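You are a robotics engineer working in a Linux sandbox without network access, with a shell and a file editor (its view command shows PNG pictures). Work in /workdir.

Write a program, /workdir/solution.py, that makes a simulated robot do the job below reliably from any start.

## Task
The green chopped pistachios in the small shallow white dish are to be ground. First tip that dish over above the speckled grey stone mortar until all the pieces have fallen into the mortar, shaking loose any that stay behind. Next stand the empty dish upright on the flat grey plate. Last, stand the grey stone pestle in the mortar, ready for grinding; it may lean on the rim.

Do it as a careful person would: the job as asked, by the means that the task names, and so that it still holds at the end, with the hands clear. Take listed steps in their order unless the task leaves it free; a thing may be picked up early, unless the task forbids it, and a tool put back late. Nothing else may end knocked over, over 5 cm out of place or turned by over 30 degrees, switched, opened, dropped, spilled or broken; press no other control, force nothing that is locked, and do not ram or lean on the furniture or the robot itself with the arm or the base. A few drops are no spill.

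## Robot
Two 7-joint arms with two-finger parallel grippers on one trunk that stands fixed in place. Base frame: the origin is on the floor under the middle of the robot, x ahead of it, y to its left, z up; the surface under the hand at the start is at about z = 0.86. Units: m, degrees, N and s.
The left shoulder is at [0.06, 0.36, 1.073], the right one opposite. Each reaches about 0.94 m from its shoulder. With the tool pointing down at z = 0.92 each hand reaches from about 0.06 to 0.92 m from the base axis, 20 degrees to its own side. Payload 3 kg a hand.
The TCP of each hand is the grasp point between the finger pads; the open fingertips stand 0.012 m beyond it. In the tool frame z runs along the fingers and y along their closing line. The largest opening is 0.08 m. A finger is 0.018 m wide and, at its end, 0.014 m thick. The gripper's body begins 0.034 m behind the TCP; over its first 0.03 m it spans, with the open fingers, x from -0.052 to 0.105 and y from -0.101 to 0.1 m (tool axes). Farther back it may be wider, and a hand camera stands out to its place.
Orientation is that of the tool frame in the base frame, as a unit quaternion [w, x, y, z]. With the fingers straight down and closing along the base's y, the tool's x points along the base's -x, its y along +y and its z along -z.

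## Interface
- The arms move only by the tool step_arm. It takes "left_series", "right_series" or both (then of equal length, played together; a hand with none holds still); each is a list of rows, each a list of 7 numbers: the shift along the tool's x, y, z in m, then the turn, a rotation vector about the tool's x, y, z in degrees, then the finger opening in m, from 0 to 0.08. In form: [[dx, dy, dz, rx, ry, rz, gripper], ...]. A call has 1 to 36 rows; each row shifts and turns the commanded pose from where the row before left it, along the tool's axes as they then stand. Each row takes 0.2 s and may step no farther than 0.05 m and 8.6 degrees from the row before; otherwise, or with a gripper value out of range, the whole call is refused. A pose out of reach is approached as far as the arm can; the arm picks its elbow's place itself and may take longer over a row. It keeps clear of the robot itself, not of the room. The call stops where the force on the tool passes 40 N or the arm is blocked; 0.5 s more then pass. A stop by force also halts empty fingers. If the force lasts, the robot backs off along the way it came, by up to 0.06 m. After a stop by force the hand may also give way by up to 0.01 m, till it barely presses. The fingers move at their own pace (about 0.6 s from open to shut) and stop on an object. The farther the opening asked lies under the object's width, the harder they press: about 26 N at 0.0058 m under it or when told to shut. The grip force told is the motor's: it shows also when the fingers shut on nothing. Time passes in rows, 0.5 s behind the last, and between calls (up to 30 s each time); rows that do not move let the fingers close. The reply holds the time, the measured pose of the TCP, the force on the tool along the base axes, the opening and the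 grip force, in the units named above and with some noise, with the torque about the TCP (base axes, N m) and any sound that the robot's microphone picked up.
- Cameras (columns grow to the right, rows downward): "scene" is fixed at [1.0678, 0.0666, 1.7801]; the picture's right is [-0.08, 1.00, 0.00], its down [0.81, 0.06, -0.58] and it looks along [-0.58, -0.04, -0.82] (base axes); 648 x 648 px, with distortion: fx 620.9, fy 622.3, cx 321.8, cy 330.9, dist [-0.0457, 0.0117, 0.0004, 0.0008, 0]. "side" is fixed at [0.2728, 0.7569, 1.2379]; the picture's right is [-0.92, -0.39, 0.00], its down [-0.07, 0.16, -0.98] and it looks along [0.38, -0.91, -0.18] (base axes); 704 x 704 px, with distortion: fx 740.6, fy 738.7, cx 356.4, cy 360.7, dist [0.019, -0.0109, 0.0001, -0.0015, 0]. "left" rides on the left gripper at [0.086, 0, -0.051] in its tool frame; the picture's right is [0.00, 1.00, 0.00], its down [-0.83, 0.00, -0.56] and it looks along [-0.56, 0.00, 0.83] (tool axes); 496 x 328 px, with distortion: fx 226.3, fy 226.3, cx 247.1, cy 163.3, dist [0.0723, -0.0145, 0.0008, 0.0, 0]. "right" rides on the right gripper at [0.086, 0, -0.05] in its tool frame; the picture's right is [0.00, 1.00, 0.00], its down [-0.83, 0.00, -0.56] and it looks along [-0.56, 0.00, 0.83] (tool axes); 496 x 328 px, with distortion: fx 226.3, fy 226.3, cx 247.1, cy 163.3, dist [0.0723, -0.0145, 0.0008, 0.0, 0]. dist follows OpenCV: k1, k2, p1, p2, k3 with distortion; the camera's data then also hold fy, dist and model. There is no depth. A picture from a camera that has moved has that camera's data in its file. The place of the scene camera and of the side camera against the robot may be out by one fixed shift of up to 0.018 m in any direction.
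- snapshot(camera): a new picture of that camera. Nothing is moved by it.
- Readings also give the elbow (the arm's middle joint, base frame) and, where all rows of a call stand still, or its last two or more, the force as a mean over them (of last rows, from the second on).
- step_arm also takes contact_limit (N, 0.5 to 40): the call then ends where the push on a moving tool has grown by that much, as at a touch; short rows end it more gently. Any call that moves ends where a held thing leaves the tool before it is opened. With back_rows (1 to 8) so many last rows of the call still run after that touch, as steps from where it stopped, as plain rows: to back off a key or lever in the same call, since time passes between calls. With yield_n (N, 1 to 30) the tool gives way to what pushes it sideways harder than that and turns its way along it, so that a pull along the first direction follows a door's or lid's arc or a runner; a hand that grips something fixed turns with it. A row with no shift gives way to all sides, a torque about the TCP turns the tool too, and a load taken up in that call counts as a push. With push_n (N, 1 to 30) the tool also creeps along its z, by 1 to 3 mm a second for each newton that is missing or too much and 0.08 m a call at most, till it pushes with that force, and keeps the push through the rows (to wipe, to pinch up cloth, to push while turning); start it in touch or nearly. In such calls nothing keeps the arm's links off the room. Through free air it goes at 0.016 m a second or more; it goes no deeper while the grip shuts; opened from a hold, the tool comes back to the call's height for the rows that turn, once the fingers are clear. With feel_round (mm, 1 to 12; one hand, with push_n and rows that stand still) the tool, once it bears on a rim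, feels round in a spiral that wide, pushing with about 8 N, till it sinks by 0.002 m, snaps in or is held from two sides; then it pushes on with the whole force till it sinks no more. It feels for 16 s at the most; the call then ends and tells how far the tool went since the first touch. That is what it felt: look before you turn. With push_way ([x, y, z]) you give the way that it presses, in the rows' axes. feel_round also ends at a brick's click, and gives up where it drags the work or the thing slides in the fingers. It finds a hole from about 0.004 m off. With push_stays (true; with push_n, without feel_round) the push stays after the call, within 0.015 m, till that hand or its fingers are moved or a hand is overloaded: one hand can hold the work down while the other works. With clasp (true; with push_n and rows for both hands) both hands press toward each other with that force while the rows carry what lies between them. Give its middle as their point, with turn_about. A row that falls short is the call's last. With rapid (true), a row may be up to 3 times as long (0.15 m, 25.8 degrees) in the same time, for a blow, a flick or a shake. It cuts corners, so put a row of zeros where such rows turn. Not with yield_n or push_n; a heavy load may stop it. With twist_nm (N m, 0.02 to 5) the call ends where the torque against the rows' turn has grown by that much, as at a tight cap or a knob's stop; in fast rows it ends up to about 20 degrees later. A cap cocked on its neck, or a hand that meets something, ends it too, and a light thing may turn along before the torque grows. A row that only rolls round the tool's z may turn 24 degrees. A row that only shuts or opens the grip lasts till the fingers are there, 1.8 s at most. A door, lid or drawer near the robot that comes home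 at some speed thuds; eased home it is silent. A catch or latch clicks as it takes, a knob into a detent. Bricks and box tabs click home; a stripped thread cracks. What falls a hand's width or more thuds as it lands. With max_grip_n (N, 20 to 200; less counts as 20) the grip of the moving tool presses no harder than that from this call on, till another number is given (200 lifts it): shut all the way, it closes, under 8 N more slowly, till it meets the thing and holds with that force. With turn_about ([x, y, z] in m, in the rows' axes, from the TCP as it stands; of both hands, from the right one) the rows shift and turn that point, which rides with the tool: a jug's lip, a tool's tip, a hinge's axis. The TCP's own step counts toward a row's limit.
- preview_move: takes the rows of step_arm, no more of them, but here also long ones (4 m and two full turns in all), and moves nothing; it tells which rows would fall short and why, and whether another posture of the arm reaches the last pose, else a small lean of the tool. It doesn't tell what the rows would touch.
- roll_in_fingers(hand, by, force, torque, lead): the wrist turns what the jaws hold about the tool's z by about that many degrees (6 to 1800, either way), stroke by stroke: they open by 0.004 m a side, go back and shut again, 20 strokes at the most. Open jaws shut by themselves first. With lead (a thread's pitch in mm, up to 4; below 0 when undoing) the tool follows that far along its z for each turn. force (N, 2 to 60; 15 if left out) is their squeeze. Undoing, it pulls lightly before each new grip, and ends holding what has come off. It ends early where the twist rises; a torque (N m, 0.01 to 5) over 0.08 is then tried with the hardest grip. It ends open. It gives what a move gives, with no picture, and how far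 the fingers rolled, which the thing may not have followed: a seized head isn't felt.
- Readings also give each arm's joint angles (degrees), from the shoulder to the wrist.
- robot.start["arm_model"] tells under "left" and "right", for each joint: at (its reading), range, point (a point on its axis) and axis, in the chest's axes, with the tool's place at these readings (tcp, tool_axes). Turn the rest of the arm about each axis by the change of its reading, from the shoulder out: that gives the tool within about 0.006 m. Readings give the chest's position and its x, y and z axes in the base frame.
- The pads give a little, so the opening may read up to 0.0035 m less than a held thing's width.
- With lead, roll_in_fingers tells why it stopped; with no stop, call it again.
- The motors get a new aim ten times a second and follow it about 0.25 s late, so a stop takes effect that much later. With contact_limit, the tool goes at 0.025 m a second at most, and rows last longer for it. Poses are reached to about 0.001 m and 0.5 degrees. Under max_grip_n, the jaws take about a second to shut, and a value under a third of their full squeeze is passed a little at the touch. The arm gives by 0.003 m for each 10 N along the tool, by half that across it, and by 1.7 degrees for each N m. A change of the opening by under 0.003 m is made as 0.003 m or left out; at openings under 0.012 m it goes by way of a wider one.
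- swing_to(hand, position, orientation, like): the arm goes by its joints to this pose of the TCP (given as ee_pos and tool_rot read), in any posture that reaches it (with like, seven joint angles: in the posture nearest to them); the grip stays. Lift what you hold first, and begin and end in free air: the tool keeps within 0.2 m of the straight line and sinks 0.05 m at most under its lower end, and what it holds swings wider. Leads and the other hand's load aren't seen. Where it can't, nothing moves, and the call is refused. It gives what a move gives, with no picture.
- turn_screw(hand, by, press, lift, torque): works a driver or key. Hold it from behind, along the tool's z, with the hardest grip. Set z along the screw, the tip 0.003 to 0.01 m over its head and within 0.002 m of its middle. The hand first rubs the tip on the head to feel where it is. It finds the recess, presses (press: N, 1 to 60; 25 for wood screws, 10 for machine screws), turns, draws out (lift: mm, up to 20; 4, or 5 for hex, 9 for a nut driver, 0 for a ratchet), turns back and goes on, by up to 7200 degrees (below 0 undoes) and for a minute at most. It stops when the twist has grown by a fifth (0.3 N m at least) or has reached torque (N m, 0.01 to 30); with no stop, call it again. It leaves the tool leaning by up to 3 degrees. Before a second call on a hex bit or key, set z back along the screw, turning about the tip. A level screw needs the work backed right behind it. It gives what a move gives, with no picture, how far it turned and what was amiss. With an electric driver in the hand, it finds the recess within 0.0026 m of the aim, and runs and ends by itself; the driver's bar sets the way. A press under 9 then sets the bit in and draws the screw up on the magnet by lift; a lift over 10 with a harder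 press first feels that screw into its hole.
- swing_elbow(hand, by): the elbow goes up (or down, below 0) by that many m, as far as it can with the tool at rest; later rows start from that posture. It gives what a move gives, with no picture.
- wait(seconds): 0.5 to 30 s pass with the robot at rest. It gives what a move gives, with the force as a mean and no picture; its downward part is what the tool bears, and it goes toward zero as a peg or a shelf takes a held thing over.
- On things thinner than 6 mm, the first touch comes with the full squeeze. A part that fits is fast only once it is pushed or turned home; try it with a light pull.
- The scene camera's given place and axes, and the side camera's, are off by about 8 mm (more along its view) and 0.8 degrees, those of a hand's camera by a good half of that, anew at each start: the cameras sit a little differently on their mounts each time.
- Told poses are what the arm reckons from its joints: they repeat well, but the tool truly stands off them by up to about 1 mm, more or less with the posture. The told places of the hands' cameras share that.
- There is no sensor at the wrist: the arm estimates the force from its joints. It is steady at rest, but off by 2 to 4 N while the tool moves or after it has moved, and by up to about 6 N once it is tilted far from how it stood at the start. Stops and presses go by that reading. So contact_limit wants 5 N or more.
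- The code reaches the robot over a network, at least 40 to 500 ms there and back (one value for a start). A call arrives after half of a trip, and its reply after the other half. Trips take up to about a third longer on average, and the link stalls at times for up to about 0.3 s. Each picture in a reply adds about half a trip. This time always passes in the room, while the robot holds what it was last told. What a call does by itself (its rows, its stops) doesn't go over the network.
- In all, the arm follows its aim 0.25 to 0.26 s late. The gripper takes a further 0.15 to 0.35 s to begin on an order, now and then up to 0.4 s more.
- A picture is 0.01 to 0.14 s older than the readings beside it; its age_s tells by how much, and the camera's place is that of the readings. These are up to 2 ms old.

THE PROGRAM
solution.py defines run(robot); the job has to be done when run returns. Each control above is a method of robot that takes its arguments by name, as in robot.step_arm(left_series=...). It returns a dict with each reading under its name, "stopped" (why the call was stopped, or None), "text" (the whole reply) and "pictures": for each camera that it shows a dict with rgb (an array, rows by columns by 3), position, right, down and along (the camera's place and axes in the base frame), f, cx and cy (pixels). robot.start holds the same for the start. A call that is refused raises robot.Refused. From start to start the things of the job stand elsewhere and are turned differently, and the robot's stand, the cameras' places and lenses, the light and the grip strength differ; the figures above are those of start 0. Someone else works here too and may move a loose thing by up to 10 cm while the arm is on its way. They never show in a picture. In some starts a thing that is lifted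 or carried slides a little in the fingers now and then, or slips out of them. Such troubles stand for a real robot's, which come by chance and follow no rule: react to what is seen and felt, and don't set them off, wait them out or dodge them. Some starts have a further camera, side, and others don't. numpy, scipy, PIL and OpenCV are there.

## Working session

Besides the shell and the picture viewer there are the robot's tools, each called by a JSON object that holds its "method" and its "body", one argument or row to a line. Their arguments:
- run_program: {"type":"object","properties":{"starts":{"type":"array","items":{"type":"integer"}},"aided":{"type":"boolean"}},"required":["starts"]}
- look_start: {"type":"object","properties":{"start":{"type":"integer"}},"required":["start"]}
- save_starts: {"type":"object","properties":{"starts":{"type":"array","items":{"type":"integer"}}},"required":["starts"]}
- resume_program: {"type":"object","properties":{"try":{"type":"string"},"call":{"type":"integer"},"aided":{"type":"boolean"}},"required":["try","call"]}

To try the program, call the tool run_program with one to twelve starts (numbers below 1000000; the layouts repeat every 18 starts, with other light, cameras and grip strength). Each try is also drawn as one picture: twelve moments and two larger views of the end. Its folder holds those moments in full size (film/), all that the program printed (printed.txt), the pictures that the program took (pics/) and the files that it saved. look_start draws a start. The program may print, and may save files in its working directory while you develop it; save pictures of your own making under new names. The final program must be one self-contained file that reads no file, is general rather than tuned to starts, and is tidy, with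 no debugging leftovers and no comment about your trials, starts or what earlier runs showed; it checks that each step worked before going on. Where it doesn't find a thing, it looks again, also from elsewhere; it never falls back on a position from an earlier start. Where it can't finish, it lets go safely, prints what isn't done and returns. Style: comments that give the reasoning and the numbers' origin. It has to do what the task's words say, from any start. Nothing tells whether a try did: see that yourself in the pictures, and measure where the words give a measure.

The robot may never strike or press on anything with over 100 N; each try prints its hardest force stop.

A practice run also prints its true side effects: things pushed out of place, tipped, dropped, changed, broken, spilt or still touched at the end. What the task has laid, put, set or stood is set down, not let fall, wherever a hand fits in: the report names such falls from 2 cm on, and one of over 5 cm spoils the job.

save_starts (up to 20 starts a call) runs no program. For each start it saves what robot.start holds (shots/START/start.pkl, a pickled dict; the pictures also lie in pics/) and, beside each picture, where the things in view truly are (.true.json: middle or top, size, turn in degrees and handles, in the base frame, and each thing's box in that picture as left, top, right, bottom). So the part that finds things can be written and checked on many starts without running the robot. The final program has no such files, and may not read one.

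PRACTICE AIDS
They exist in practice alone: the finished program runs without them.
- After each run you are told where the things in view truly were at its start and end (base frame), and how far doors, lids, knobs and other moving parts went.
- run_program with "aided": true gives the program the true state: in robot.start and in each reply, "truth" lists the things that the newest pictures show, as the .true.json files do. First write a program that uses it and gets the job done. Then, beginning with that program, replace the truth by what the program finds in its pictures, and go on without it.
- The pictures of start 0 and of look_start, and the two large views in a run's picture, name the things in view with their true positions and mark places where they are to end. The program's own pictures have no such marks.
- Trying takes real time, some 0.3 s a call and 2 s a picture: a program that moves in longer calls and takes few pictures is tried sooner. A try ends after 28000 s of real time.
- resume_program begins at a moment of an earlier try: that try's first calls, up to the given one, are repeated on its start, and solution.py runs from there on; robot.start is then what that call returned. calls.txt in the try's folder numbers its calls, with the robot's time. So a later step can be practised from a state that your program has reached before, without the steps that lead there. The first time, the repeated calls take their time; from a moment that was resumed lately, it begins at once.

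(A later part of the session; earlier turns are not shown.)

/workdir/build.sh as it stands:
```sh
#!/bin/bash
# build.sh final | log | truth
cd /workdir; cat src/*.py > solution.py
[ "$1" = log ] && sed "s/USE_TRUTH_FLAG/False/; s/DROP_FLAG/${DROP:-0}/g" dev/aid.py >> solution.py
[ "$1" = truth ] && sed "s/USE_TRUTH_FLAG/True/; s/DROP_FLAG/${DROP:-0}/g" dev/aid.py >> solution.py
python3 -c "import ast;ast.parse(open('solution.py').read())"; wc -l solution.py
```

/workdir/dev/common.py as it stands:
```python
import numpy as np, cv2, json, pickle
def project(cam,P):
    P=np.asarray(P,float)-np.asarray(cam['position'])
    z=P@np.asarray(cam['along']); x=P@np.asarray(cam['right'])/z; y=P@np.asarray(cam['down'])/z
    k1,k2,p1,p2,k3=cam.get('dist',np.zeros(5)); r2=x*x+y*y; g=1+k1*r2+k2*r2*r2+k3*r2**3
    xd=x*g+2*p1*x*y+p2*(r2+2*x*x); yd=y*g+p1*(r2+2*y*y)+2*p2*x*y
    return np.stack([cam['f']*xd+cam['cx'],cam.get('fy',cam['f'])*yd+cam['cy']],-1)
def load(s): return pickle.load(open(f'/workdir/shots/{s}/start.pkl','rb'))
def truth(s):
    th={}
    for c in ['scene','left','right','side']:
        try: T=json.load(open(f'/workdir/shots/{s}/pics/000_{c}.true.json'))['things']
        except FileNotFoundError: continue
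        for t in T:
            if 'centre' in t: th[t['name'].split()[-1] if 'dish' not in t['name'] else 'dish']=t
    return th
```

```bash
cd /workdir; rm -rf /tmp/src_040; cp -r src /tmp/src_040; ./build.sh log; cat dev/aid.py | head -120; cat dev/tr.sh
```

```text
1629 solution.py


# ======== development wrapper: truth in place of sight, with a log
import pickle, time, sys
TRUTH = {}; LOG = []; JOB = []; CALLS = []
USE_TRUTH = USE_TRUTH_FLAG
def _take(rep):
    for t in rep.get('truth', []) or []:
        if 'centre' in t:
            n = 'dish' if t['name'].startswith('dish') else t['name'].split()[-1]
            if n in RESTING: TRUTH[n] = t
    return rep
def true_pose(name, T=None):
    t = (T or TRUTH)[name]; c = np.array(t['centre'])
    if name == 'dish': return shift(c + UP * 0.0145)
    if name == 'pestle':
        a = unit(np.array(t['handles'][0]) - c); az = bearing(a)
        R = turn(UP, az) @ turn(Y, PESTLE_SLOPE - t['tilt'] if a[2] > .2 else PESTLE_SLOPE)
        if a[2] > .2: R = turn(UP, az) @ turn(Y, -np.degrees(np.arcsin(a[2])) - 2)
        return pose(R, c - R[:, 0] * PESTLE_MIDDLE)
    return shift(on_table(c))
CENTRE = {'dish': UP * -0.0145, 'pestle': X * PESTLE_MIDDLE, 'mortar': UP * 0.045, 'plate': UP * 0.01}
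def _err(name, p): return np.round(1000 * (carried(p, CENTRE[name][None])[0] - TRUTH[name]['centre']), 1) if name in TRUTH else ''
def _tag():
    f = sys._getframe(2); tag = []
    while f.f_code.co_name not in ('run', 'work') and f.f_back:
        if f.f_code.co_name not in ('play', 'move', 'go', '<listcomp>', '<genexpr>', 'views'): tag.append(f.f_code.co_name)
        f = f.f_back
    return '<'.join(tag)
def note(*a): CALLS.append(' '.join(map(str, a)))
class Proxy:
    def __init__(s, r): s.r = r; s.start = _take(r.start); s.Refused = r.Refused; s.t = 0
    def step_arm(s, **k):
        rep = _take(s.r.step_arm(**k)); h = 'left' if 'left_series' in k else 'right'; s.t = rep['t']; extra = ''
        if JOB and JOB[0].held in TRUTH and JOB[0].holder.side == h:
            j = JOB[0]; P = pose(Rotation.from_quat(np.roll(rep[h + '_tool_rot'], -1)).as_matrix(), rep[h + '_ee_pos'])
            extra = f'held err={_err(j.held, P @ j.in_hand)} tilt={TRUTH[j.held]["tilt"]}'
        if 'pestle' in TRUTH and 'mortar' in TRUTH and apart(TRUTH['pestle']['centre'], TRUTH['mortar']['centre']) < .06:
            c, m, hd = (np.array(v) for v in (TRUTH['pestle']['centre'], TRUTH['mortar']['centre'], TRUTH['pestle']['handles'][0]))
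            extra += f' PES r={1e3 * apart(c, m):.0f} z={1e3 * (c[2] - TABLE):.0f} az={bearing(c - m):.0f} ln={angle_between(hd - c, UP):.0f} lz={bearing(hd - c):.0f}'
        note(f"t={rep['t']} {h[0]} {_tag()} n={len(k[h+'_series'])} p={rep[h+'_ee_pos']} w={rep[h+'_width']} G={rep[h+'_grip_force']} F={rep[h+'_force']} q={np.round(rep[h+'_joint angles']).astype(int)} {extra} {rep['stopped'] and rep['stopped'][:90] or ''}", [l for l in rep['text'].split('\n') if 'sound' in l or 'heard' in l] or '')
        return rep
    def swing_to(s, **k):
        try: rep = _take(s.r.swing_to(**k))
        except s.Refused as e: note('swing refused', e); print('swing refused', e); raise
        s.t = rep['t']; note(f"t={rep['t']} swing {k['hand']} {rep['stopped']}"); return rep
    def preview_move(s, **k):
        rep = s.r.preview_move(**k)
        if 'short' in rep['text']: note('  preview', rep['text'][:200])
        return rep
    def snapshot(s, **k): return _take(s.r.snapshot(**k))
    def __getattr__(s, n): return getattr(s.r, n)
_view = Workplace.view
def view(self, arm, picture=None):
    picture = picture or self.robot.snapshot(camera=arm.side)['pictures'][arm.side]
    v = _view(self, arm, picture); JOB[:] = [self]
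    v.number = len(LOG)
    LOG.append(dict(tag=_tag(), side=arm.side, picture=picture, clear=v.clear.copy(), shift=arm.camera_shift, tool=arm.pose, width=arm.width, truth=dict(TRUTH), t=self.robot.t, calls=[]))
    return v
Workplace.view = view
def _state(j): return dict(at=dict(j.at), held=j.held, holder_pose=j.holder and j.holder.pose, in_hand=j.in_hand, as_taken=j.as_taken, poured=j.poured, pestle_put_in=j.pestle_raised)
_find = Workplace.find
def find(self, name, view, near):
    t0 = time.process_time()
    out = ((true_pose(name), 1.0) if name in TRUTH else (np.eye(4), 0.)) if USE_TRUTH else _find(self, name, view, near)
    note(f'    find {name} #{view.number} {LOG[view.number]["side"]} q={out[1]:.2f} err={_err(name, out[0])} p={np.round(out[0][:3,3],3)} cpu={time.process_time()-t0:.1f}')
    LOG[view.number]['calls'].append(('find', name, near, _state(self), out))
    return out
Workplace.find = find
def _held(name, real):
    def fit(view, tool, as_taken):
        t0 = time.process_time(); out = (real(view, tool, as_taken), 1.0)
        if USE_TRUTH and name == 'dish': out = (shift((inv(tool) @ shift(TRUTH[name]['centre']))[:3, 3] - carried(as_taken, CENTRE[name][None])[0]) @ as_taken, 1.0)
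        elif USE_TRUTH:
            t = TRUTH[name]; c = (inv(tool) @ shift(t['centre']))[:3, 3]; x = unit((carried(as_taken, X[None] * PESTLE_KNOB)[0] - c) * [1, 0, 1]); y = as_taken[:3, 1]
            out = (pose(np.c_[x, y, np.cross(x, y)], c * [1, 0, 1] - x * PESTLE_MIDDLE), 1.0)
        note(f'    held {name} #{view.number} q={out[1]:.2f} err={_err(name, tool @ out[0])} moved={np.round(1000 * (out[0] - as_taken)[:3, 3], 1)} cpu={time.process_time()-t0:.1f}')
        LOG[view.number]['calls'].append(('held', name, None, _state(JOB[0]), out))
        return out[0]
    return fit
fit_held_dish = _held('dish', fit_held_dish); fit_held_pestle = _held('pestle', fit_held_pestle)
_green_area = green_area
def green_area(view, dish):
    out = _green_area(view, dish); note(f'    pieces #{view.number} {out:.2f}')
    LOG[view.number]['calls'].append(('pieces', 'dish', dish, _state(JOB[0]), out))
    return out
if DROP_FLAG:
    _cs = Job.check_swing
    def check_swing(self):
        _cs(self)
        if not hasattr(self, 'dropped'):
            self.dropped = True; a = self.holder
            if DROP_FLAG > 1: a.move(a.raised(a.aim, a.aim[2, 3] + DROP_FLAG / 100), STEADY)
            a.grip(0.05); a.move(a.raised(a.aim, a.aim[2, 3] + .05), STEADY); a.grip(0.0); raise Trouble('test drop')
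    Job.check_swing = check_swing
_print = print
SAID = []
def print(*a):
    note(*a); SAID.append(a)
    if SAID.count(a) < 4: _print(f't={JOB[0].robot.t if JOB else 0}', *[str(x).replace('Trying again: ','').replace('; the commanded pose is now the measured one','')[:150] for x in a])
_run = run
def run(robot):
    TRUTH.clear(); LOG.clear(); CALLS.clear(); JOB.clear(); SAID.clear()
    try: _run(Proxy(robot))
    finally:
        pickle.dump(LOG, open('log.pkl', 'wb')); open('trace.txt', 'w').write('\n'.join(CALLS) + '\n')
        if JOB: pickle.dump((JOB[0].low_clutter, JOB[0].tall_clutter, JOB[0].inland), open('maps.pkl', 'wb'))
        if 'pestle' in TRUTH: _print('pestle lean', round(np.degrees(np.arccos(min((TRUTH['pestle']['centre'][2] - .9035) / .0565, 1)))), 'radial', round(1000 * apart(TRUTH['pestle']['centre'], TRUTH['mortar']['centre'])))
#!/bin/bash
# tr.sh RUN from to : trace between two times, shortened
awk -v a=$2 -v b=$3 '/^t=/{t=substr($1,3)+0} t>=a&&t<=b' runs/$1/trace.txt | sed -E 's/ q=\[[^]]*\]//; s/ cpu=[0-9.]+//; s/ +/ /g; s/stand_pestle/sp/g; s/stand_dish/sd/g' | grep -v "${4:-XXXX}" | cut -c1-210
```

{"method": "run_program", "body": {
  "starts": [2,3,7,8,9,13,15,16],
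  "aided": true
}}

```text
start 2: the program ran to its end; ended at 165 s after 101 calls; force stops 0; side effects: none; picture: runs/041_start2/film.png
truly, at the start (base frame, m): dish of chopped pistachios middle [0.871, 0.272, 0.875], turned 4.0 degrees; mortar middle [0.602, 0.093, 0.905], turned 108.0 degrees; side plate middle [0.652, -0.226, 0.87], turned -101.0 degrees; pestle middle [0.581, 0.333, 0.879], turned -28.0 degrees; mortar top [0.602, 0.093, 0.884], turned 108.0 degrees
truly, at the end (base frame, m): dish of chopped pistachios middle [0.65, -0.228, 0.881], turned -85.0 degrees; mortar middle [0.602, 0.093, 0.905], turned 108.0 degrees; side plate middle [0.652, -0.226, 0.87], turned -101.0 degrees; pestle middle [0.571, 0.11, 0.956], turned -31.0 degrees; mortar top [0.602, 0.093, 0.884], turned 108.0 degrees
truly, parts that move: kitchen scale tare button slides from 0 (shut) to 2 (open) mm: -0 at the start, -0 to -0 on the way, -0 at the end; utensil drawer slides from 0 (shut) to 340 (open) mm: 0 at the start, 0 to 0 on the way, 0 at the end
t=161.1 The job is done.
pestle lean 22 radial 35

start 3: the program ran to its end; ended at 175 s after 122 calls; force stops 0; side effects: none; picture: runs/041_start3/film.png
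truly, at the start (base frame, m): dish of chopped pistachios middle [0.85, 0.273, 0.875], turned -162.0 degrees; mortar middle [0.74, 0.001, 0.905], turned -70.0 degrees; side plate middle [0.55, -0.383, 0.87], turned -101.0 degrees; pestle middle [0.555, 0.139, 0.879], turned 59.0 degrees
truly, at the end (base frame, m): dish of chopped pistachios middle [0.548, -0.383, 0.881], turned 107.0 degrees; mortar middle [0.74, 0.001, 0.905], turned -70.0 degrees; side plate middle [0.55, -0.383, 0.87], turned -101.0 degrees; pestle middle [0.705, 0.013, 0.956], turned -20.0 degrees
truly, parts that move: kitchen scale tare button slides from 0 (shut) to 2 (open) mm: -0 at the start, -0 to -0 on the way, -0 at the end
t=17.8 the dish has shifted in the fingers.
t=24.6 the dish has slipped out.
t=92.2 the pestle is no longer where it was.
t=174.9 The job is done.
pestle lean 22 radial 37

start 7: the program ran to its end; ended at 141 s after 100 calls; force stops 0; side effects: none; picture: runs/041_start7/film.png
truly, at the start (base frame, m): dish of chopped pistachios middle [0.764, 0.158, 0.875], turned 7.0 degrees; mortar middle [0.6, 0.083, 0.905], turned 178.0 degrees; side plate middle [0.593, -0.269, 0.87], turned 72.0 degrees; pestle middle [0.859, 0.324, 0.879], turned 24.0 degrees; mortar top [0.6, 0.083, 0.884], turned 178.0 degrees
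truly, at the end (base frame, m): dish of chopped pistachios middle [0.593, -0.267, 0.881], turned 30.0 degrees; mortar middle [0.6, 0.083, 0.905], turned 178.0 degrees; side plate middle [0.593, -0.269, 0.87], turned 72.0 degrees; pestle middle [0.636, 0.101, 0.954], turned -150.0 degrees; mortar top [0.6, 0.083, 0.884], turned 178.0 degrees
truly, parts that move: kitchen scale tare button slides from 0 (shut) to 2 (open) mm: -0 at the start, -0 to -0 on the way, -0 at the end; utensil drawer slides from 0 (shut) to 340 (open) mm: 0 at the start, 0 to 0 on the way, 0 at the end
t=139.7 The job is done.
pestle lean 27 radial 40

start 8: the program ran to its end; ended at 144 s after 100 calls; force stops 0; side effects: none; picture: runs/041_start8/film.png
truly, at the start (base frame, m): dish of chopped pistachios middle [0.727, 0.062, 0.875], turned 16.0 degrees; mortar middle [0.565, -0.019, 0.905], turned 82.0 degrees; side plate middle [0.558, -0.267, 0.87], turned -122.0 degrees; pestle middle [0.583, 0.19, 0.879], turned -17.0 degrees; mortar top [0.565, -0.019, 0.884], turned 82.0 degrees
truly, at the end (base frame, m): dish of chopped pistachios middle [0.557, -0.267, 0.881], turned 2.0 degrees; mortar middle [0.565, -0.019, 0.905], turned 82.0 degrees; side plate middle [0.558, -0.267, 0.87], turned -122.0 degrees; pestle middle [0.531, -0.01, 0.956], turned -14.0 degrees; mortar top [0.565, -0.019, 0.884], turned 82.0 degrees
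truly, parts that move: utensil drawer slides from 0 (shut) to 340 (open) mm: 0 at the start, 0 to 0 on the way, 0 at the end
t=142.0 The job is done.
pestle lean 22 radial 35

start 9: the program ran to its end; ended at 138 s after 99 calls; force stops 0; side effects: none; picture: runs/041_start9/film.png
truly, at the start (base frame, m): dish of chopped pistachios middle [0.818, 0.084, 0.875], turned 0.0 degrees; mortar middle [0.536, 0.036, 0.905], turned 77.0 degrees; side plate middle [0.575, -0.351, 0.87], turned 24.0 degrees; pestle middle [0.551, 0.351, 0.879], turned 52.0 degrees; mortar top [0.536, 0.036, 0.884], turned 77.0 degrees
truly, at the end (base frame, m): dish of chopped pistachios middle [0.571, -0.351, 0.881], turned -155.0 degrees; mortar middle [0.536, 0.036, 0.905], turned 77.0 degrees; side plate middle [0.575, -0.351, 0.87], turned 24.0 degrees; pestle middle [0.564, 0.065, 0.955], turned -135.0 degrees; mortar top [0.536, 0.036, 0.884], turned 77.0 degrees
truly, parts that move: utensil drawer slides from 0 (shut) to 340 (open) mm: 0 at the start, 0 to 0 on the way, 0 at the end; kitchen scale tare button slides from 0 (shut) to 2 (open) mm: -0 at the start, -0 to -0 on the way, -0 at the end
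t=137.0 The job is done.
pestle lean 24 radial 40

start 13: the program ran to its end; ended at 171 s after 98 calls; force stops 0; side effects: none; picture: runs/041_start13/film.png
truly, at the start (base frame, m): dish of chopped pistachios middle [0.801, 0.288, 0.875], turned 100.0 degrees; mortar middle [0.671, 0.025, 0.905], turned -119.0 degrees; side plate middle [0.63, -0.246, 0.87], turned 18.0 degrees; pestle middle [0.603, 0.384, 0.879], turned 120.0 degrees; mortar top [0.671, 0.025, 0.884], turned -119.0 degrees
truly, at the end (base frame, m): dish of chopped pistachios middle [0.632, -0.252, 0.881], turned 11.0 degrees; mortar middle [0.671, 0.025, 0.905], turned -119.0 degrees; side plate middle [0.63, -0.246, 0.87], turned 18.0 degrees; pestle middle [0.673, 0.066, 0.955], turned -90.0 degrees; mortar top [0.671, 0.025, 0.884], turned -119.0 degrees
truly, parts that move: utensil drawer slides from 0 (shut) to 340 (open) mm: 0 at the start, 0 to 0 on the way, 0 at the end; kitchen scale tare button slides from 0 (shut) to 2 (open) mm: -0 at the start, -0 to -0 on the way, -0 at the end
t=165.5 The job is done.
pestle lean 24 radial 41

start 15: the program ran to its end; ended at 253 s after 188 calls; force stops 0; side effects: something was spilt; picture: runs/041_start15/film.png
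truly, at the start (base frame, m): dish of chopped pistachios middle [0.907, 0.287, 0.875], turned -47.0 degrees; mortar middle [0.787, 0.108, 0.905], turned 20.0 degrees; side plate middle [0.601, -0.173, 0.87], turned -136.0 degrees; pestle middle [0.597, 0.374, 0.879], turned 107.0 degrees; mortar top [0.787, 0.108, 0.884], turned 20.0 degrees
truly, at the end (base frame, m): dish of chopped pistachios middle [0.718, 0.269, 0.875], turned 32.0 degrees; mortar middle [0.787, 0.108, 0.905], turned 20.0 degrees; side plate middle [0.601, -0.173, 0.87], turned -136.0 degrees; pestle middle [0.597, 0.374, 0.879], turned 107.0 degrees; mortar top [0.787, 0.108, 0.884], turned 20.0 degrees
truly, parts that move: utensil drawer slides from 0 (shut) to 340 (open) mm: 0 at the start, 0 to 0 on the way, 0 at the end; kitchen scale tare button slides from 0 (shut) to 2 (open) mm: -0 at the start, -0 to -0 on the way, -0 at the end
t=23.0 the dish has shifted in the fingers.
t=62.7 the dish has shifted in the fingers.
t=100.1 the dish has shifted in the fingers.
t=173.3 the left arm stopped: it fell short.
t=243.6 Giving up: the dish cannot be found.
t=252.9 Not done: the pistachios are not all in the mortar; the dish is not on the plate; the pestle does not stand in the mortar.
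pestle lean 116 radial 327

start 16: the program ran to its end; ended at 276 s after 172 calls; force stops 0; side effects: none; picture: runs/041_start16/film.png
truly, at the start (base frame, m): dish of chopped pistachios middle [0.769, 0.018, 0.875], turned -91.0 degrees; mortar middle [0.608, 0.159, 0.905], turned -170.0 degrees; side plate middle [0.482, -0.375, 0.87], turned 76.0 degrees; pestle middle [0.722, 0.216, 0.879], turned 95.0 degrees; mortar top [0.608, 0.159, 0.884], turned -170.0 degrees; pinch bowl middle [0.813, -0.161, 0.881], turned -90.0 degrees; mixing bowl middle [0.85, -0.35, 0.919], turned -90.0 degrees
truly, at the end (base frame, m): dish of chopped pistachios middle [0.481, -0.375, 0.881], turned 145.0 degrees; mortar middle [0.608, 0.159, 0.905], turned -170.0 degrees; side plate middle [0.482, -0.375, 0.87], turned 76.0 degrees; pestle middle [0.636, 0.187, 0.954], turned -136.0 degrees; mortar top [0.608, 0.159, 0.884], turned -170.0 degrees; pinch bowl middle [0.813, -0.161, 0.881], turned -90.0 degrees; mixing bowl middle [0.85, -0.35, 0.919], turned -90.0 degrees
truly, parts that move: utensil drawer slides from 0 (shut) to 340 (open) mm: 0 at the start, 0 to 0 on the way, 0 at the end; kitchen scale tare button slides from 0 (shut) to 2 (open) mm: -0 at the start, -0 to -0 on the way, -0 at the end
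t=174.0 the pestle does not show where it was.
t=186.1 the pestle does not show where it was.
t=201.3 the hand was stopped on its way to the pestle.
t=275.6 The job is done.
pestle lean 27 radial 40
```

View /workdir/runs/041_start15/film.png

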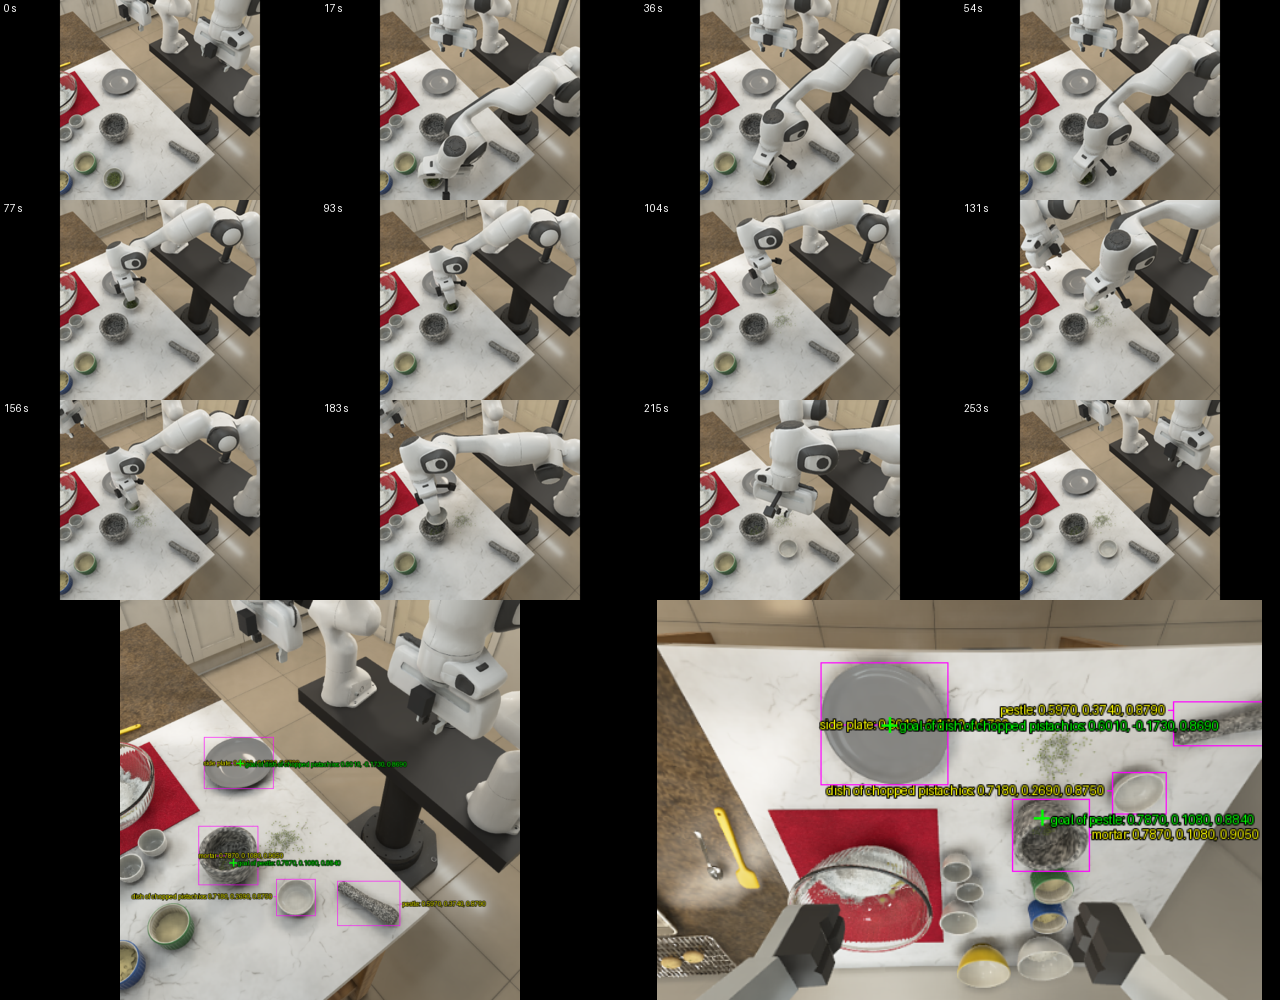

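```bash
cd /workdir; dev/tr.sh 041_start15 0 190 | cut -c1-190
```

```text
 find mortar #0 left q=1.99 err=[-2. -3.7 0. ] p=[0.785 0.104 0.86 ]
 find mortar #1 right q=1.48 err=[ 3. -3.5 0. ] p=[0.79 0.105 0.86 ]
 find plate #0 left q=0.69 err=[ 1.8 -6. 0. ] p=[ 0.603 -0.179 0.86 ]
 find plate #1 right q=1.66 err=[ 2.5 -3.2 0. ] p=[ 0.604 -0.176 0.86 ]
 find dish #0 left q=1.48 err=[-8.5 -5.7 0. ] p=[0.899 0.281 0.89 ]
 find dish #1 right q=1.48 err=[ 1.3 -6.2 0. ] p=[0.908 0.281 0.89 ]
 find pestle #0 left q=1.41 err=[-3. -2.5 -1.9] p=[0.578 0.426 0.88 ]
 find pestle #1 right q=0.49 err=[ 386. -795.5 -1.9] p=[ 0.949 -0.376 0.88 ]
t=5.5 r stand_by<set_out<take<pour n=9 p=[0.5758, -0.017, 1.1761] w=0.0802 G=0.0 F=[-0.1, 0.1, 0.3] 
t=9.9 l set_out<take<pour n=19 p=[0.8307, 0.3203, 1.0186] w=0.0802 G=0.1 F=[-0.8, 1.1, 0.7] 
t=11.5 l grip<take<pour n=1 p=[0.8307, 0.3202, 1.019] w=0.0179 G=0.0 F=[-0.9, 0.7, 0.6] 
 find dish #2 left q=2.45 err=[ 1. -0.5 0. ] p=[0.908 0.287 0.89 ]
t=13.3 l take<pour n=5 p=[0.8633, 0.3123, 0.9286] w=0.0179 G=0.0 F=[-0.8, 1.3, 0.5] 
 find dish #3 left q=2.32 err=[1.3 0. 0. ] p=[0.908 0.287 0.89 ]
t=14.3 l take<pour n=1 p=[0.8638, 0.3136, 0.928] w=0.0179 G=0.1 F=[-0.6, 0.8, -0.7] 
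t=16.5 l take<pour n=7 p=[0.8735, 0.3073, 0.89] w=0.0179 G=0.0 F=[0.1, 0.1, -0.5] 
t=17.5 l grip<take<pour n=1 p=[0.8735, 0.3069, 0.8894] w=0.003 G=28.2 F=[1.1, -0.1, -0.8] 
t=18.6 l grip<better_pinch<take<pour n=1 p=[0.8735, 0.3069, 0.8895] w=0.0182 G=0.0 F=[1.3, 0.2, -0.6] 
t=20.2 l better_pinch<take<pour n=5 p=[0.8695, 0.2993, 0.8893] w=0.0182 G=0.0 F=[1.3, 1.0, -0.8] 
t=21.4 l grip<better_pinch<take<pour n=1 p=[0.8695, 0.2991, 0.8894] w=0.0042 G=27.8 F=[1.3, 0.9, -0.6] 
t=23.0 l take<pour n=5 p=[0.8696, 0.2989, 0.9193] w=0.0038 G=27.6 F=[0.3, -0.9, -0.5] held err=[-1.4 -0.2 10.1] tilt=3 
 held dish #4 q=1.00 err=[ 1.4 -0.5 0.7] moved=[0.8 0. 9.8]
Trying again: the dish has shifted in the fingers.
t=24.1 l grip<recover n=1 p=[0.8697, 0.299, 0.9195] w=0.0038 G=28.3 F=[0.5, -1.1, -0.2] held err=[ 1.5 -0.4 0.9] tilt=3 
t=24.9 l recover n=1 p=[0.8693, 0.2994, 0.9294] w=0.0038 G=27.9 F=[-0.4, 1.7, -2.9] held err=[ 1.2 -0.4 0.7] tilt=3 
t=26.7 l recover n=6 p=[0.8422, 0.3004, 1.033] w=0.0034 G=27.7 F=[1.0, 2.1, -0.6] held err=[2. 0.6 1.2] tilt=3 
t=29.7 l set_out<carry<set_down<let_go<recover n=11 p=[0.8026, 0.2724, 1.0196] w=0.0027 G=27.6 F=[1.1, 1.2, 1.0] held err=[0.8 0.9 2.9] tilt=4 
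 held dish #5 q=1.00 err=[0.4 0.4 5.1] moved=[1.5 0. 7.6]
t=31.8 l set_down<let_go<recover n=6 p=[0.8299, 0.2854, 0.9217] w=0.0027 G=28.1 F=[0.0, 2.1, 1.9] held err=[0.5 0.5 4.5] tilt=7 
 held dish #6 q=1.00 err=[ 2.4 1.2 -2. ] moved=[-1.1 0. 14.2]
t=33.4 l set_down<let_go<recover n=3 p=[0.8256, 0.2895, 0.9284] w=0.0027 G=27.7 F=[0.0, -0.1, -1.8] held err=[ 2.3 1.2 -1.5] tilt=3 
t=35.9 l lower<set_down<let_go<recover n=10 p=[0.8254, 0.2888, 0.9008] w=0.0027 G=28.4 F=[-1.2, 0.8, 1.0] held err=[ 2.2 0.4 -3.1] tilt=2 
t=37.1 l grip<release<set_down<let_go<recover n=1 p=[0.8255, 0.289, 0.8997] w=0.0179 G=0.0 F=[-0.6, 0.9, 1.3] 
t=38.7 l release<set_down<let_go<recover n=5 p=[0.8127, 0.2837, 0.9479] w=0.0179 G=0.1 F=[0.0, 2.7, -0.3] 
t=40.1 l release<set_down<let_go<recover n=4 p=[0.8123, 0.2839, 1.019] w=0.0179 G=0.1 F=[-0.7, 0.5, -1.5] 
 find dish #7 left q=2.50 err=[ 0.1 -1.1 0. ] p=[0.863 0.308 0.89 ]
t=43.4 l set_out<take<pour n=10 p=[0.7952, 0.2693, 1.0195] w=0.0179 G=0.1 F=[1.2, 1.8, -0.8] 
t=44.1 l grip<take<pour n=1 p=[0.7952, 0.2693, 1.0195] w=0.0179 G=0.0 F=[1.4, 1.6, -0.8] 
 find dish #9 left q=2.48 err=[-0.1 -0.8 0. ] p=[0.863 0.308 0.89 ]
t=45.9 l take<pour n=5 p=[0.8185, 0.2823, 0.9285] w=0.0179 G=0.1 F=[-1.6, -1.3, 0.5] 
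 find dish #10 left q=1.52 err=[-2.4 0.7 0. ] p=[0.861 0.31 0.89 ]
t=46.9 l take<pour n=1 p=[0.8161, 0.2836, 0.9282] w=0.0179 G=0.0 F=[-1.3, -1.2, 0.3] 
t=49.1 l take<pour n=7 p=[0.8253, 0.2894, 0.8897] w=0.0179 G=0.0 F=[-1.2, -0.4, -0.8] 
t=50.3 l grip<take<pour n=1 p=[0.8253, 0.2893, 0.8902] w=0.0034 G=28.0 F=[-0.6, -0.6, -0.2] 
t=51.5 l grip<better_pinch<take<pour n=1 p=[0.8251, 0.2893, 0.8895] w=0.0175 G=0.1 F=[-0.3, -0.5, -2.0] 
t=53.0 l better_pinch<take<pour n=5 p=[0.8213, 0.2973, 0.8893] w=0.0175 G=0.1 F=[2.6, 2.4, 0.1] 
t=54.4 l grip<better_pinch<take<pour n=1 p=[0.8214, 0.2976, 0.8894] w=0.0042 G=28.3 F=[3.5, 2.7, 0.3] 
t=56.0 l take<pour n=5 p=[0.822, 0.2973, 0.92] w=0.0042 G=28.0 F=[0.7, 2.8, -2.0] held err=[-0.1 0.3 -0.4] tilt=1 
 held dish #11 q=1.00 err=[ 1.1 0.6 -1.2] moved=[0.2 0. 0.8]
t=59.3 r stand_by<set_out<carry<pour n=10 p=[0.7851, -0.1382, 1.176] w=0.0802 G=0.1 F=[0.7, -0.9, -1.2] 
t=62.7 l set_out<carry<pour n=13 p=[0.7715, 0.0532, 1.016] w=0.0027 G=27.9 F=[2.5, 0.8, -1.6] held err=[-0.9 -0.2 1. ] tilt=2 
 held dish #12 q=1.00 err=[-0.8 0.4 -1. ] moved=[0.6 0. 2.9]
 find mortar #12 left q=1.48 err=[0. 0.5 0. ] p=[0.787 0.109 0.86 ]
Trying again: the dish has shifted in the fingers.
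t=64.3 l grip<recover n=1 p=[0.7715, 0.0535, 1.0161] w=0.0027 G=28.0 F=[2.2, 0.8, -1.3] held err=[-0.8 0.7 -0.9] tilt=2 
t=65.1 l recover n=1 p=[0.7716, 0.0527, 1.0267] w=0.0027 G=28.4 F=[-1.7, -0.8, -0.9] held err=[-0.2 1. -0.4] tilt=1 
t=66.0 l recover n=1 p=[0.7606, 0.0594, 1.0263] w=0.0027 G=27.4 F=[0.5, 0.0, -0.8] held err=[-0.3 0.8 -0.7] tilt=1 
t=71.4 r stand_by<set_out<carry<set_down<let_go<recover n=19 p=[0.3817, -0.4803, 1.2226] w=0.0802 G=0.0 F=[-0.2, 2.1, -1.4] 
t=74.2 l set_out<carry<set_down<let_go<recover n=11 p=[0.6269, -0.0433, 1.0122] w=0.0027 G=27.9 F=[1.9, 0.7, -2.3] held err=[-0.2 1.2 -0.7] tilt=0 
 held dish #14 q=1.00 err=[ 0.7 0.9 -0.8] moved=[-0.1 0. 2.9]
t=76.1 l set_down<let_go<recover n=5 p=[0.634, -0.0141, 0.9174] w=0.0027 G=28.2 F=[0.1, -0.8, -0.6] held err=[ 0.7 1.1 -0.8] tilt=1 
 held dish #15 q=1.00 err=[ 0.2 1.2 -0.6] moved=[0.4 0. 2.7]
t=77.2 l set_down<let_go<recover n=1 p=[0.634, -0.0141, 0.9172] w=0.0027 G=27.6 F=[0.1, -0.7, -0.7] held err=[ 0.1 1.2 -0.8] tilt=1 
t=80.0 l lower<set_down<let_go<recover n=10 p=[0.6353, -0.015, 0.8913] w=0.0027 G=27.8 F=[-0.2, 1.8, 0.2] held err=[ 0.1 0.5 -0.4] tilt=1 stopped in row 10 (left hand): the force on the tool
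t=81.0 l grip<release<set_down<let_go<recover n=1 p=[0.6353, -0.0151, 0.8912] w=0.0175 G=0.1 F=[0.6, 2.2, 0.3] 
t=82.5 l release<set_down<let_go<recover n=5 p=[0.6337, -0.0292, 0.9398] w=0.0175 G=0.1 F=[0.7, 1.1, 0.0] 
t=84.1 l release<set_down<let_go<recover n=5 p=[0.6341, -0.0291, 1.0203] w=0.0175 G=0.1 F=[0.1, 1.6, -3.2] 
 find dish #16 left q=2.40 err=[ 0.1 -0.6 0. ] p=[0.644 0.02 0.89 ]
t=87.7 l set_out<take<pour n=10 p=[0.6238, -0.0548, 1.0193] w=0.0175 G=0.1 F=[0.4, 0.8, -0.8] 
t=88.4 l grip<take<pour n=1 p=[0.6239, -0.0546, 1.0194] w=0.0175 G=0.0 F=[0.2, 0.9, -0.7] 
 find dish #18 left q=2.47 err=[-0.4 -0.8 0. ] p=[0.644 0.02 0.89 ]
t=90.2 l take<pour n=5 p=[0.6298, -0.03, 0.9278] w=0.0175 G=0.0 F=[1.3, 0.4, 0.3] 
 find dish #19 left q=2.50 err=[-0.7 -0.3 0. ] p=[0.643 0.021 0.89 ]
t=91.2 l take<pour n=1 p=[0.6298, -0.03, 0.9277] w=0.0175 G=0.0 F=[1.6, 0.6, 0.1] 
t=93.4 l take<pour n=7 p=[0.6328, -0.0191, 0.8893] w=0.0175 G=0.0 F=[-1.3, 0.0, -0.1] 
t=94.5 l grip<take<pour n=1 p=[0.6326, -0.019, 0.8895] w=0.003 G=28.2 F=[-1.6, 0.8, 0.7] 
t=95.7 l grip<better_pinch<take<pour n=1 p=[0.6325, -0.0189, 0.8894] w=0.0182 G=0.0 F=[-1.4, 0.1, 0.4] 
t=97.3 l better_pinch<take<pour n=5 p=[0.6418, -0.0203, 0.8889] w=0.0182 G=0.0 F=[-0.7, 0.8, 0.1] 
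t=98.5 l grip<better_pinch<take<pour n=1 p=[0.6418, -0.0204, 0.8888] w=0.0046 G=28.3 F=[-0.3, 0.6, 0.1] 
t=100.1 l take<pour n=5 p=[0.6413, -0.0202, 0.9196] w=0.008 G=1.2 F=[-0.1, -1.3, -3.3] held err=[-0. 4.6 13.3] tilt=18 
 held dish #20 q=1.00 err=[ 5.5 11.3 14.5] moved=[-5.2 0. 7.1]
Trying again: the dish has shifted in the fingers.
t=101.2 l grip<recover n=1 p=[0.6413, -0.0201, 0.9192] w=0.0042 G=27.8 F=[-0.5, -0.5, -3.0] held err=[ 5.4 0.4 -0.9] tilt=0 
t=102.0 l recover n=1 p=[0.6418, -0.0199, 0.9292] w=0.0042 G=27.9 F=[1.2, 0.0, -2.9] held err=[5.5 0.6 0. ] tilt=1 
t=103.8 l recover n=6 p=[0.6367, -0.0162, 1.0299] w=0.0042 G=28.2 F=[0.8, 1.2, -2.2] held err=[ 5.5 0.3 -0.2] tilt=1 
t=106.5 l set_out<carry<set_down<let_go<recover n=10 p=[0.6349, -0.0482, 1.0174] w=0.0042 G=28.0 F=[0.5, -0.3, 0.2] held err=[ 5.8 0.4 -1.1] tilt=1 
 held dish #21 q=1.00 err=[ 0. 0.9 -1.6] moved=[0.6 0. 8.8]
t=108.6 l set_down<let_go<recover n=5 p=[0.6406, -0.0184, 0.9229] w=0.0042 G=28.3 F=[0.9, -0.4, -0.5] held err=[-0.3 1.7 -2.1] tilt=1 
 held dish #22 q=1.00 err=[-0.3 1.7 -2.1] moved=[0.6 0. 8.8]
t=111.4 l lower<set_down<let_go<recover n=10 p=[0.6403, -0.0189, 0.8958] w=0.0042 G=27.7 F=[-0.1, 1.1, 3.1] held err=[-0.6 1.3 -2. ] tilt=1 
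t=112.6 l grip<release<set_down<let_go<recover n=1 p=[0.6403, -0.0189, 0.8945] w=0.0179 G=0.1 F=[0.8, 1.4, 2.1] 
t=114.2 l release<set_down<let_go<recover n=5 p=[0.6412, -0.0326, 0.9431] w=0.0179 G=0.1 F=[-0.7, -0.1, -1.6] 
t=115.6 l release<set_down<let_go<recover n=4 p=[0.6304, -0.0244, 1.0197] w=0.0179 G=0.0 F=[0.1, -1.2, -0.8] 
 find dish #23 left q=0.86 err=[-16.8 26.8 0. ] p=[0.623 0.05 0.89 ]
 find dish #24 right q=0.66 err=[ 5.2 -4.9 0. ] p=[0.645 0.018 0.89 ]
t=120.4 l set_out<locate n=18 p=[0.6394, 0.1861, 1.1345] w=0.0179 G=0.0 F=[-0.8, 0.6, -1.1] 
 find dish #25 left q=0.57 err=[-0.1 0.6 0. ] p=[0.64 0.024 0.89 ]
t=125.6 r set_out<locate n=18 p=[0.4763, 0.0226, 1.1342] w=0.0802 G=0.2 F=[0.3, 1.3, -0.9] 
 find dish #26 right q=0.94 err=[ 0.2 -2.2 0. ] p=[0.64 0.021 0.89 ]
t=131.1 r set_out<locate n=19 p=[0.7209, -0.1159, 1.1342] w=0.0802 G=0.0 F=[0.7, -1.4, -1.7] 
 find dish #27 right q=1.00 err=[1.7 2.3 0. ] p=[0.642 0.025 0.89 ]
t=133.8 l set_out<locate n=9 p=[0.5999, 0.3617, 1.1346] w=0.0179 G=0.1 F=[0.9, 0.0, 1.0] 
 find dish #28 left q=0.22 err=[336. 133.8 0. ] p=[0.976 0.157 0.89 ]
t=136.9 r set_out<locate n=10 p=[0.519, -0.1402, 1.1341] w=0.0802 G=0.1 F=[0.6, -0.3, -1.6] 
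 find dish #29 right q=0.98 err=[ 4.3 -0.7 0. ] p=[0.644 0.022 0.89 ]
t=139.8 r set_out<locate n=9 p=[0.6813, -0.3893, 1.1339] w=0.0802 G=0.1 F=[-0.1, -0.7, -1.5] 
 find dish #30 right q=1.08 err=[5.5 1.5 0. ] p=[0.646 0.025 0.89 ]
t=145.1 l set_out<take<pour n=19 p=[0.6245, -0.0512, 1.0198] w=0.0179 G=0.0 F=[-0.4, 2.6, -0.8] 
t=145.9 l grip<take<pour n=1 p=[0.6245, -0.0511, 1.0197] w=0.0179 G=0.1 F=[-0.4, 2.7, -0.8] 
 find dish #31 left q=1.34 err=[-1. -0.7 0. ] p=[0.639 0.022 0.89 ]
t=147.6 l take<pour n=5 p=[0.6243, -0.0282, 0.9286] w=0.0179 G=0.0 F=[1.3, 0.6, 1.0] 
 find dish #32 left q=1.50 err=[-1.5 -0.2 0. ] p=[0.638 0.023 0.89 ]
t=148.6 l take<pour n=1 p=[0.6247, -0.0274, 0.9268] w=0.0179 G=0.1 F=[0.8, 0.5, -0.3] 
t=150.8 l take<pour n=7 p=[0.6282, -0.0162, 0.8891] w=0.0179 G=0.1 F=[1.5, 1.1, 0.6] 
t=152.0 l grip<take<pour n=1 p=[0.6289, -0.0169, 0.8894] w=0.0034 G=28.2 F=[2.0, 1.5, 0.7] 
t=153.0 l grip<better_pinch<take<pour n=1 p=[0.6289, -0.0168, 0.8894] w=0.0175 G=0.2 F=[2.5, 1.2, 0.2] 
t=154.6 l better_pinch<take<pour n=5 p=[0.6372, -0.0184, 0.8889] w=0.0175 G=0.1 F=[0.8, 0.6, -0.5] 
t=155.7 l grip<better_pinch<take<pour n=1 p=[0.6375, -0.0184, 0.8896] w=0.0042 G=28.0 F=[0.9, 0.5, -0.2] 
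t=157.3 l take<pour n=5 p=[0.6371, -0.0179, 0.9197] w=0.0042 G=28.4 F=[-0.7, 0.6, -2.4] held err=[-0.2 0.8 0.3] tilt=0 
 held dish #33 q=1.00 err=[-1.3 1. -1.2] moved=[1.2 0. 0.5]
t=161.1 l set_out<carry<pour n=13 p=[0.775, 0.0573, 1.0162] w=0.0042 G=27.9 F=[0.8, 1.7, -2.0] held err=[-0.5 0.2 -0.4] tilt=0 
 held dish #34 q=1.00 err=[ 0.3 0.3 -1.2] moved=[0.4 0. 1.4]
 find mortar #34 left q=1.57 err=[0.3 0. 0. ] p=[0.787 0.108 0.86 ]
t=164.7 l pour n=11 p=[0.7742, 0.0574, 1.0467] w=0.0038 G=28.3 F=[1.4, -0.1, -0.7] held err=[-0.2 0.5 -1.9] tilt=50 
 held dish #36 q=1.00 err=[ 0.4 0.2 -3. ] moved=[0.1 0. 1.6]
 find mortar #36 left q=0.23 err=[18.8 2.5 0. ] p=[0.806 0.111 0.86 ]
 find mortar #37 right q=1.63 err=[ 8. 15. 0.] p=[0.795 0.123 0.86 ]
t=173.3 l pour n=35 p=[0.8032, 0.1605, 1.0819] w=0.0027 G=28.1 F=[3.3, 0.6, -2.7] held err=[-0. -0.9 -2.2] tilt=122 
Trying again: the left arm stopped: it fell short.
t=174.1 l grip<recover n=1 p=[0.8032, 0.1604, 1.0819] w=0.0027 G=28.1 F=[3.2, 0.4, -2.3] held err=[-0. -1. -2.3] tilt=122 
t=179.2 l recover n=21 p=[0.7853, 0.1014, 1.0592] w=0.0027 G=27.4 F=[1.3, 0.1, -1.0] held err=[ 0.5 0.3 -2. ] tilt=6 
t=180.1 l recover n=1 p=[0.7733, 0.107, 1.0591] w=0.0027 G=27.5 F=[2.0, -1.0, -1.4] held err=[ 0.2 -0.1 -1.3] tilt=6 
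 held dish #38 q=1.00 err=[ 0.4 1. -2.4] moved=[0. 0. 2.7]
Trying again: the dish has shifted in the fingers.
t=181.3 l grip<recover n=1 p=[0.7734, 0.1061, 1.0591] w=0.0027 G=28.2 F=[2.3, -0.5, -0.6] held err=[ 0.6 0.3 -3.1] tilt=6 
t=182.3 l recover n=2 p=[0.7737, 0.1064, 1.0647] w=0.0027 G=27.5 F=[1.4, 1.4, -1.3] held err=[ 0.3 0.7 -3. ] tilt=1 
t=183.2 l recover n=1 p=[0.7627, 0.1103, 1.0649] w=0.0027 G=27.8 F=[0.1, -0.2, -1.0] held err=[ 0.3 0.6 -2.8] tilt=1 
t=186.2 l set_out<carry<set_down<let_go<recover n=11 p=[0.6691, 0.2193, 1.0123] w=0.0027 G=29.0 F=[0.9, 2.0, 0.4] held err=[ 1.1 1.1 -2.4] tilt=1 
 held dish #39 q=1.00 err=[ 0.7 0.8 -0.4] moved=[-0. 0. 0.6]
t=188.3 l set_down<let_go<recover n=6 p=[0.6905, 0.2408, 0.9157] w=0.0027 G=28.6 F=[0.3, 1.3, 0.5] held err=[0.2 0.2 0.1] tilt=1 
 held dish #40 q=1.00 err=[ 0.5 0.4 -1.2] moved=[0. 0. 1.9]
t=189.5 l set_down<let_go<recover n=1 p=[0.6909, 0.2413, 0.9174] w=0.0027 G=27.6 F=[0.8, 1.2, 0.5] held err=[ 0.8 0.9 -1.6] tilt=1 
```

```bash
cd /workdir; export OMP_NUM_THREADS=1; cat dev/rp.py; cat dev/ev.py; ls runs | sed 's/_start.*//' | uniq -c | tr '\n' ' '
```

```text
"""replay of logged vision calls"""
import sys,os,time,pickle,glob,types; sys.path.insert(0,'dev')
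from common import load,truth
for f in sorted(glob.glob('src/*.py')): exec(compile(open(f).read(),f,'exec'))
RUNS=[r for p in os.environ.get('RUNS','015 016 024 S_').split() for r in sorted(glob.glob(f'runs/{p}*')) if os.path.exists(r+'/log.pkl')]
CENTRE={'dish':UP*-0.0145,'pestle':X*PESTLE_MIDDLE,'mortar':UP*0.045,'plate':UP*0.01}
def mkview(e):
    v=View(e['picture'],e['tool'][:3,:3]@e['shift']); v.clear=e['clear'].copy(); return v
_wo=View.without
def wo(self,*a):
    v=_wo(self,*a); self.child=v; return v
View.without=wo
def wp(st):
    w=Workplace.__new__(Workplace); w.at=dict(st['at']); w.hold=st['held'] and types.SimpleNamespace(name=st['held'])
    w.holder=st['held'] and types.SimpleNamespace(pose=st['holder_pose']); w.in_hand=st['in_hand']; w.as_taken=st['as_taken']; w.poured=st['poured']; w.pestle_raised=st['pestle_put_in']; w.low_clutter=np.ones(CELLS.shape[:2]); return w
def calls(kind,name,runs=None):
    for r in runs or RUNS:
        for i,e in enumerate(pickle.load(open(r+'/log.pkl','rb'))):
            for c in e['calls']:
                if c[0]==kind and c[1]==name: yield r[5:].replace('_start','s'),i,e,c
def err(name,p,e): return 1000*(carried(p,CENTRE[name][None])[0]-e['truth'][name]['centre'])
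def crop(v,pts,S=300,pad=.7,extra=None,gain=True):
    uv=v.project(pts); ok=(np.abs(uv-v.centre).max(1)<600); u=uv[ok] if ok.any() else np.array([[0,0],[496,328.]]); m=(u.min(0)+u.max(0))/2; h=min(max((u.max(0)-u.min(0)).max()*pad,20),260)
    k=S/(2*h); M=np.array([[k,0,S/2-k*m[0]],[0,k,S/2-k*m[1]]]); rgb=v.rgb.copy()
    cs,_=cv2.findContours(1-v.clear,cv2.RETR_LIST,cv2.CHAIN_APPROX_NONE); rgb=rgb.astype(np.uint8); cv2.drawContours(rgb,cs,-1,(255,0,255),1)
    im=cv2.warpAffine(rgb,M,(S,S),flags=cv2.INTER_CUBIC)
    for P,col in ((extra,(0,255,255)),(pts,(255,0,0))):
        if P is not None:
            for p in v.project(P)@M[:,:2].T+M[:,2]: cv2.circle(im,tuple(int(round(x)) for x in p.clip(-1e4,1e4)),1,col,-1)
    return im
def model(name,v,p):
    if name=='mortar': return mortar_outline(v,p[None,:2,3],36)[0][0]
    if name=='pestle': return pestle_outline(v,p[None])[0][0]
    return carried(p,heading(np.arange(0.,360,12))*(DISH_R if name=='dish' else PLATE_R)+UP*(name=='plate')*PLATE_H)
def sheet(ims,cols,out='pics/a.png'):
    ims=list(ims)
    while len(ims)%cols: ims.append(ims[0]*0)
    cv2.imwrite(out,np.vstack([np.hstack(ims[i:i+cols]) for i in range(0,len(ims),cols)])[:,:,::-1])
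def label(im,t): cv2.putText(im,t,(3,14),0,.42,(0,0,0),3); cv2.putText(im,t,(3,14),0,.42,(255,255,0),1); return im
def true_pose(name, T=None):
    t = (T or TRUTH)[name]; c = np.array(t['centre'])
    if name == 'dish': return shift(c + UP * 0.0145)
    if name == 'pestle':
        a = unit(np.array(t['handles'][0]) - c); az = bearing(a)
        R = turn(UP, az) @ turn(Y, PESTLE_SLOPE - t['tilt'] if a[2] > .2 else PESTLE_SLOPE)
        if a[2] > .2: R = turn(UP, az) @ turn(Y, -np.degrees(np.arcsin(a[2])) - 2)
        return pose(R, c - R[:, 0] * PESTLE_MIDDLE)
    return shift(on_table(c))
# ev.py name [show expr] : replay finds, summarise by tag
exec(open('dev/rp.py').read())
from multiprocessing import Pool
name=sys.argv[1]
def one(r):
    out=[]
    for (r,i,e,c),neg in itertools.product(calls('find',name,[r]),range(1+int(os.environ.get('NEG',0)))):
        if name=='pestle' and bool(c[3]['pestle_put_in'])!=bool(os.environ.get('PUT')): continue
        v=mkview(e); neg and v.hide(hull(name,true_pose(name,e['truth']))); e=dict(e,tag='NEG'+str(c[3]['poured'] if name=='dish' else '')) if neg else e; w=wp(c[3]); t=time.process_time(); p,q=w.find(name,v,c[2]); t=time.process_time()-t
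        d=err(name,p,e); T=true_pose(name,e['truth']); a=(bearing(p[:3,0])-bearing(T[:3,0])+180)%360-180 if name=='pestle' else 0
        vis=v.sample(model(name,v,T))[0].mean()
        tag=e['tag'].replace('check_grip<','own<').replace('check_both<','').replace('stand_pestle','sp').replace('stand_dish','sd').replace('set_down<','')
        x=dict(al=d@T[:3,0],ac=d@T[:3,1],r=r,i=i,tag=tag,q=q,d=d,e=norm(d[:2]),a=a,t=t,vis=vis,dist=norm(v.eye-e['truth'][name]['centre']),put=c[3]['pestle_put_in'],dbg=np.round(getattr(v.child,'dbg',0),2))
        if len(sys.argv)>2 and eval(sys.argv[2],globals(),x): x['im']=label(crop(v,model(name,v,p),extra=model(name,v,T)),f"{r}#{i} q{q:.2f} e{x['e']:.0f} a{a:.0f} {x['dbg']} {tag}")
        out.append(x)
    return out
with Pool(2) as P: R=sum(P.map(one,RUNS,1),[])
pickle.dump([{k:v for k,v in x.items() if k!='im'} for x in R],open(f'/tmp/ev_{name}.pkl','wb'))
for tag in sorted({x['tag'] for x in R}):
    A=[x for x in R if x['tag']==tag]; good=[x for x in A if x['e']<15 and abs(x['a'])<30]; bad=[x for x in A if not(x['e']<15 and abs(x['a'])<30)]
    pc=lambda L,k,ps:np.round(np.percentile([abs(x[k]) for x in L],ps),2 if k=='q' else 1) if L else ''
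    print(f"{tag:22s} good {len(good)} q{pc(good,'q',[0,10,50])} e{pc(good,'e',[50,90,100])} {pc(good,'a',[50,100]) if name=='pestle' else ''}| bad {len(bad)} (vis {sum(x['vis']>.85 for x in bad)}) q{np.round(sorted(x['q'] for x in bad)[-3:],2)} cpu {max(x['t'] for x in A):.1f}")
if name=='pestle' and not os.environ.get('PUT'):
    for lo,hi in((0,.19),(.19,.3),(.3,.55),(.55,2)):
        A=[x for x in R if lo<x['dist']<hi and x['e']<30 and abs(x['a'])<30 and x['vis']>.7 and x['tag'][:3]!='NEG']; print(lo,hi,len(A),'along',np.round(np.percentile([x['al'] for x in A],[0,10,50,90,100]),1),'across',np.round(np.percentile([x['ac'] for x in A],[0,10,50,90,100]),1))
ims=[x['im'] for x in R if 'im' in x]
if ims: print(len(ims),'shown'); sheet(ims[:30],6 if len(ims)>12 else 4)
      1 002       1 003       1 004       3 007       2 008       6 009       4 010       2 011       6 012       5 013       5 014       6 015       4 016       4 017       2 018       4 019       3 020       5 021       5 022       4 023       8 024       6 025       7 026       8 027       8 028       5 029       2 030       2 031       2 032       2 033       8 034       3 035      10 036       3 037       4 038       3 039       4 040       8 041      58 S 
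```

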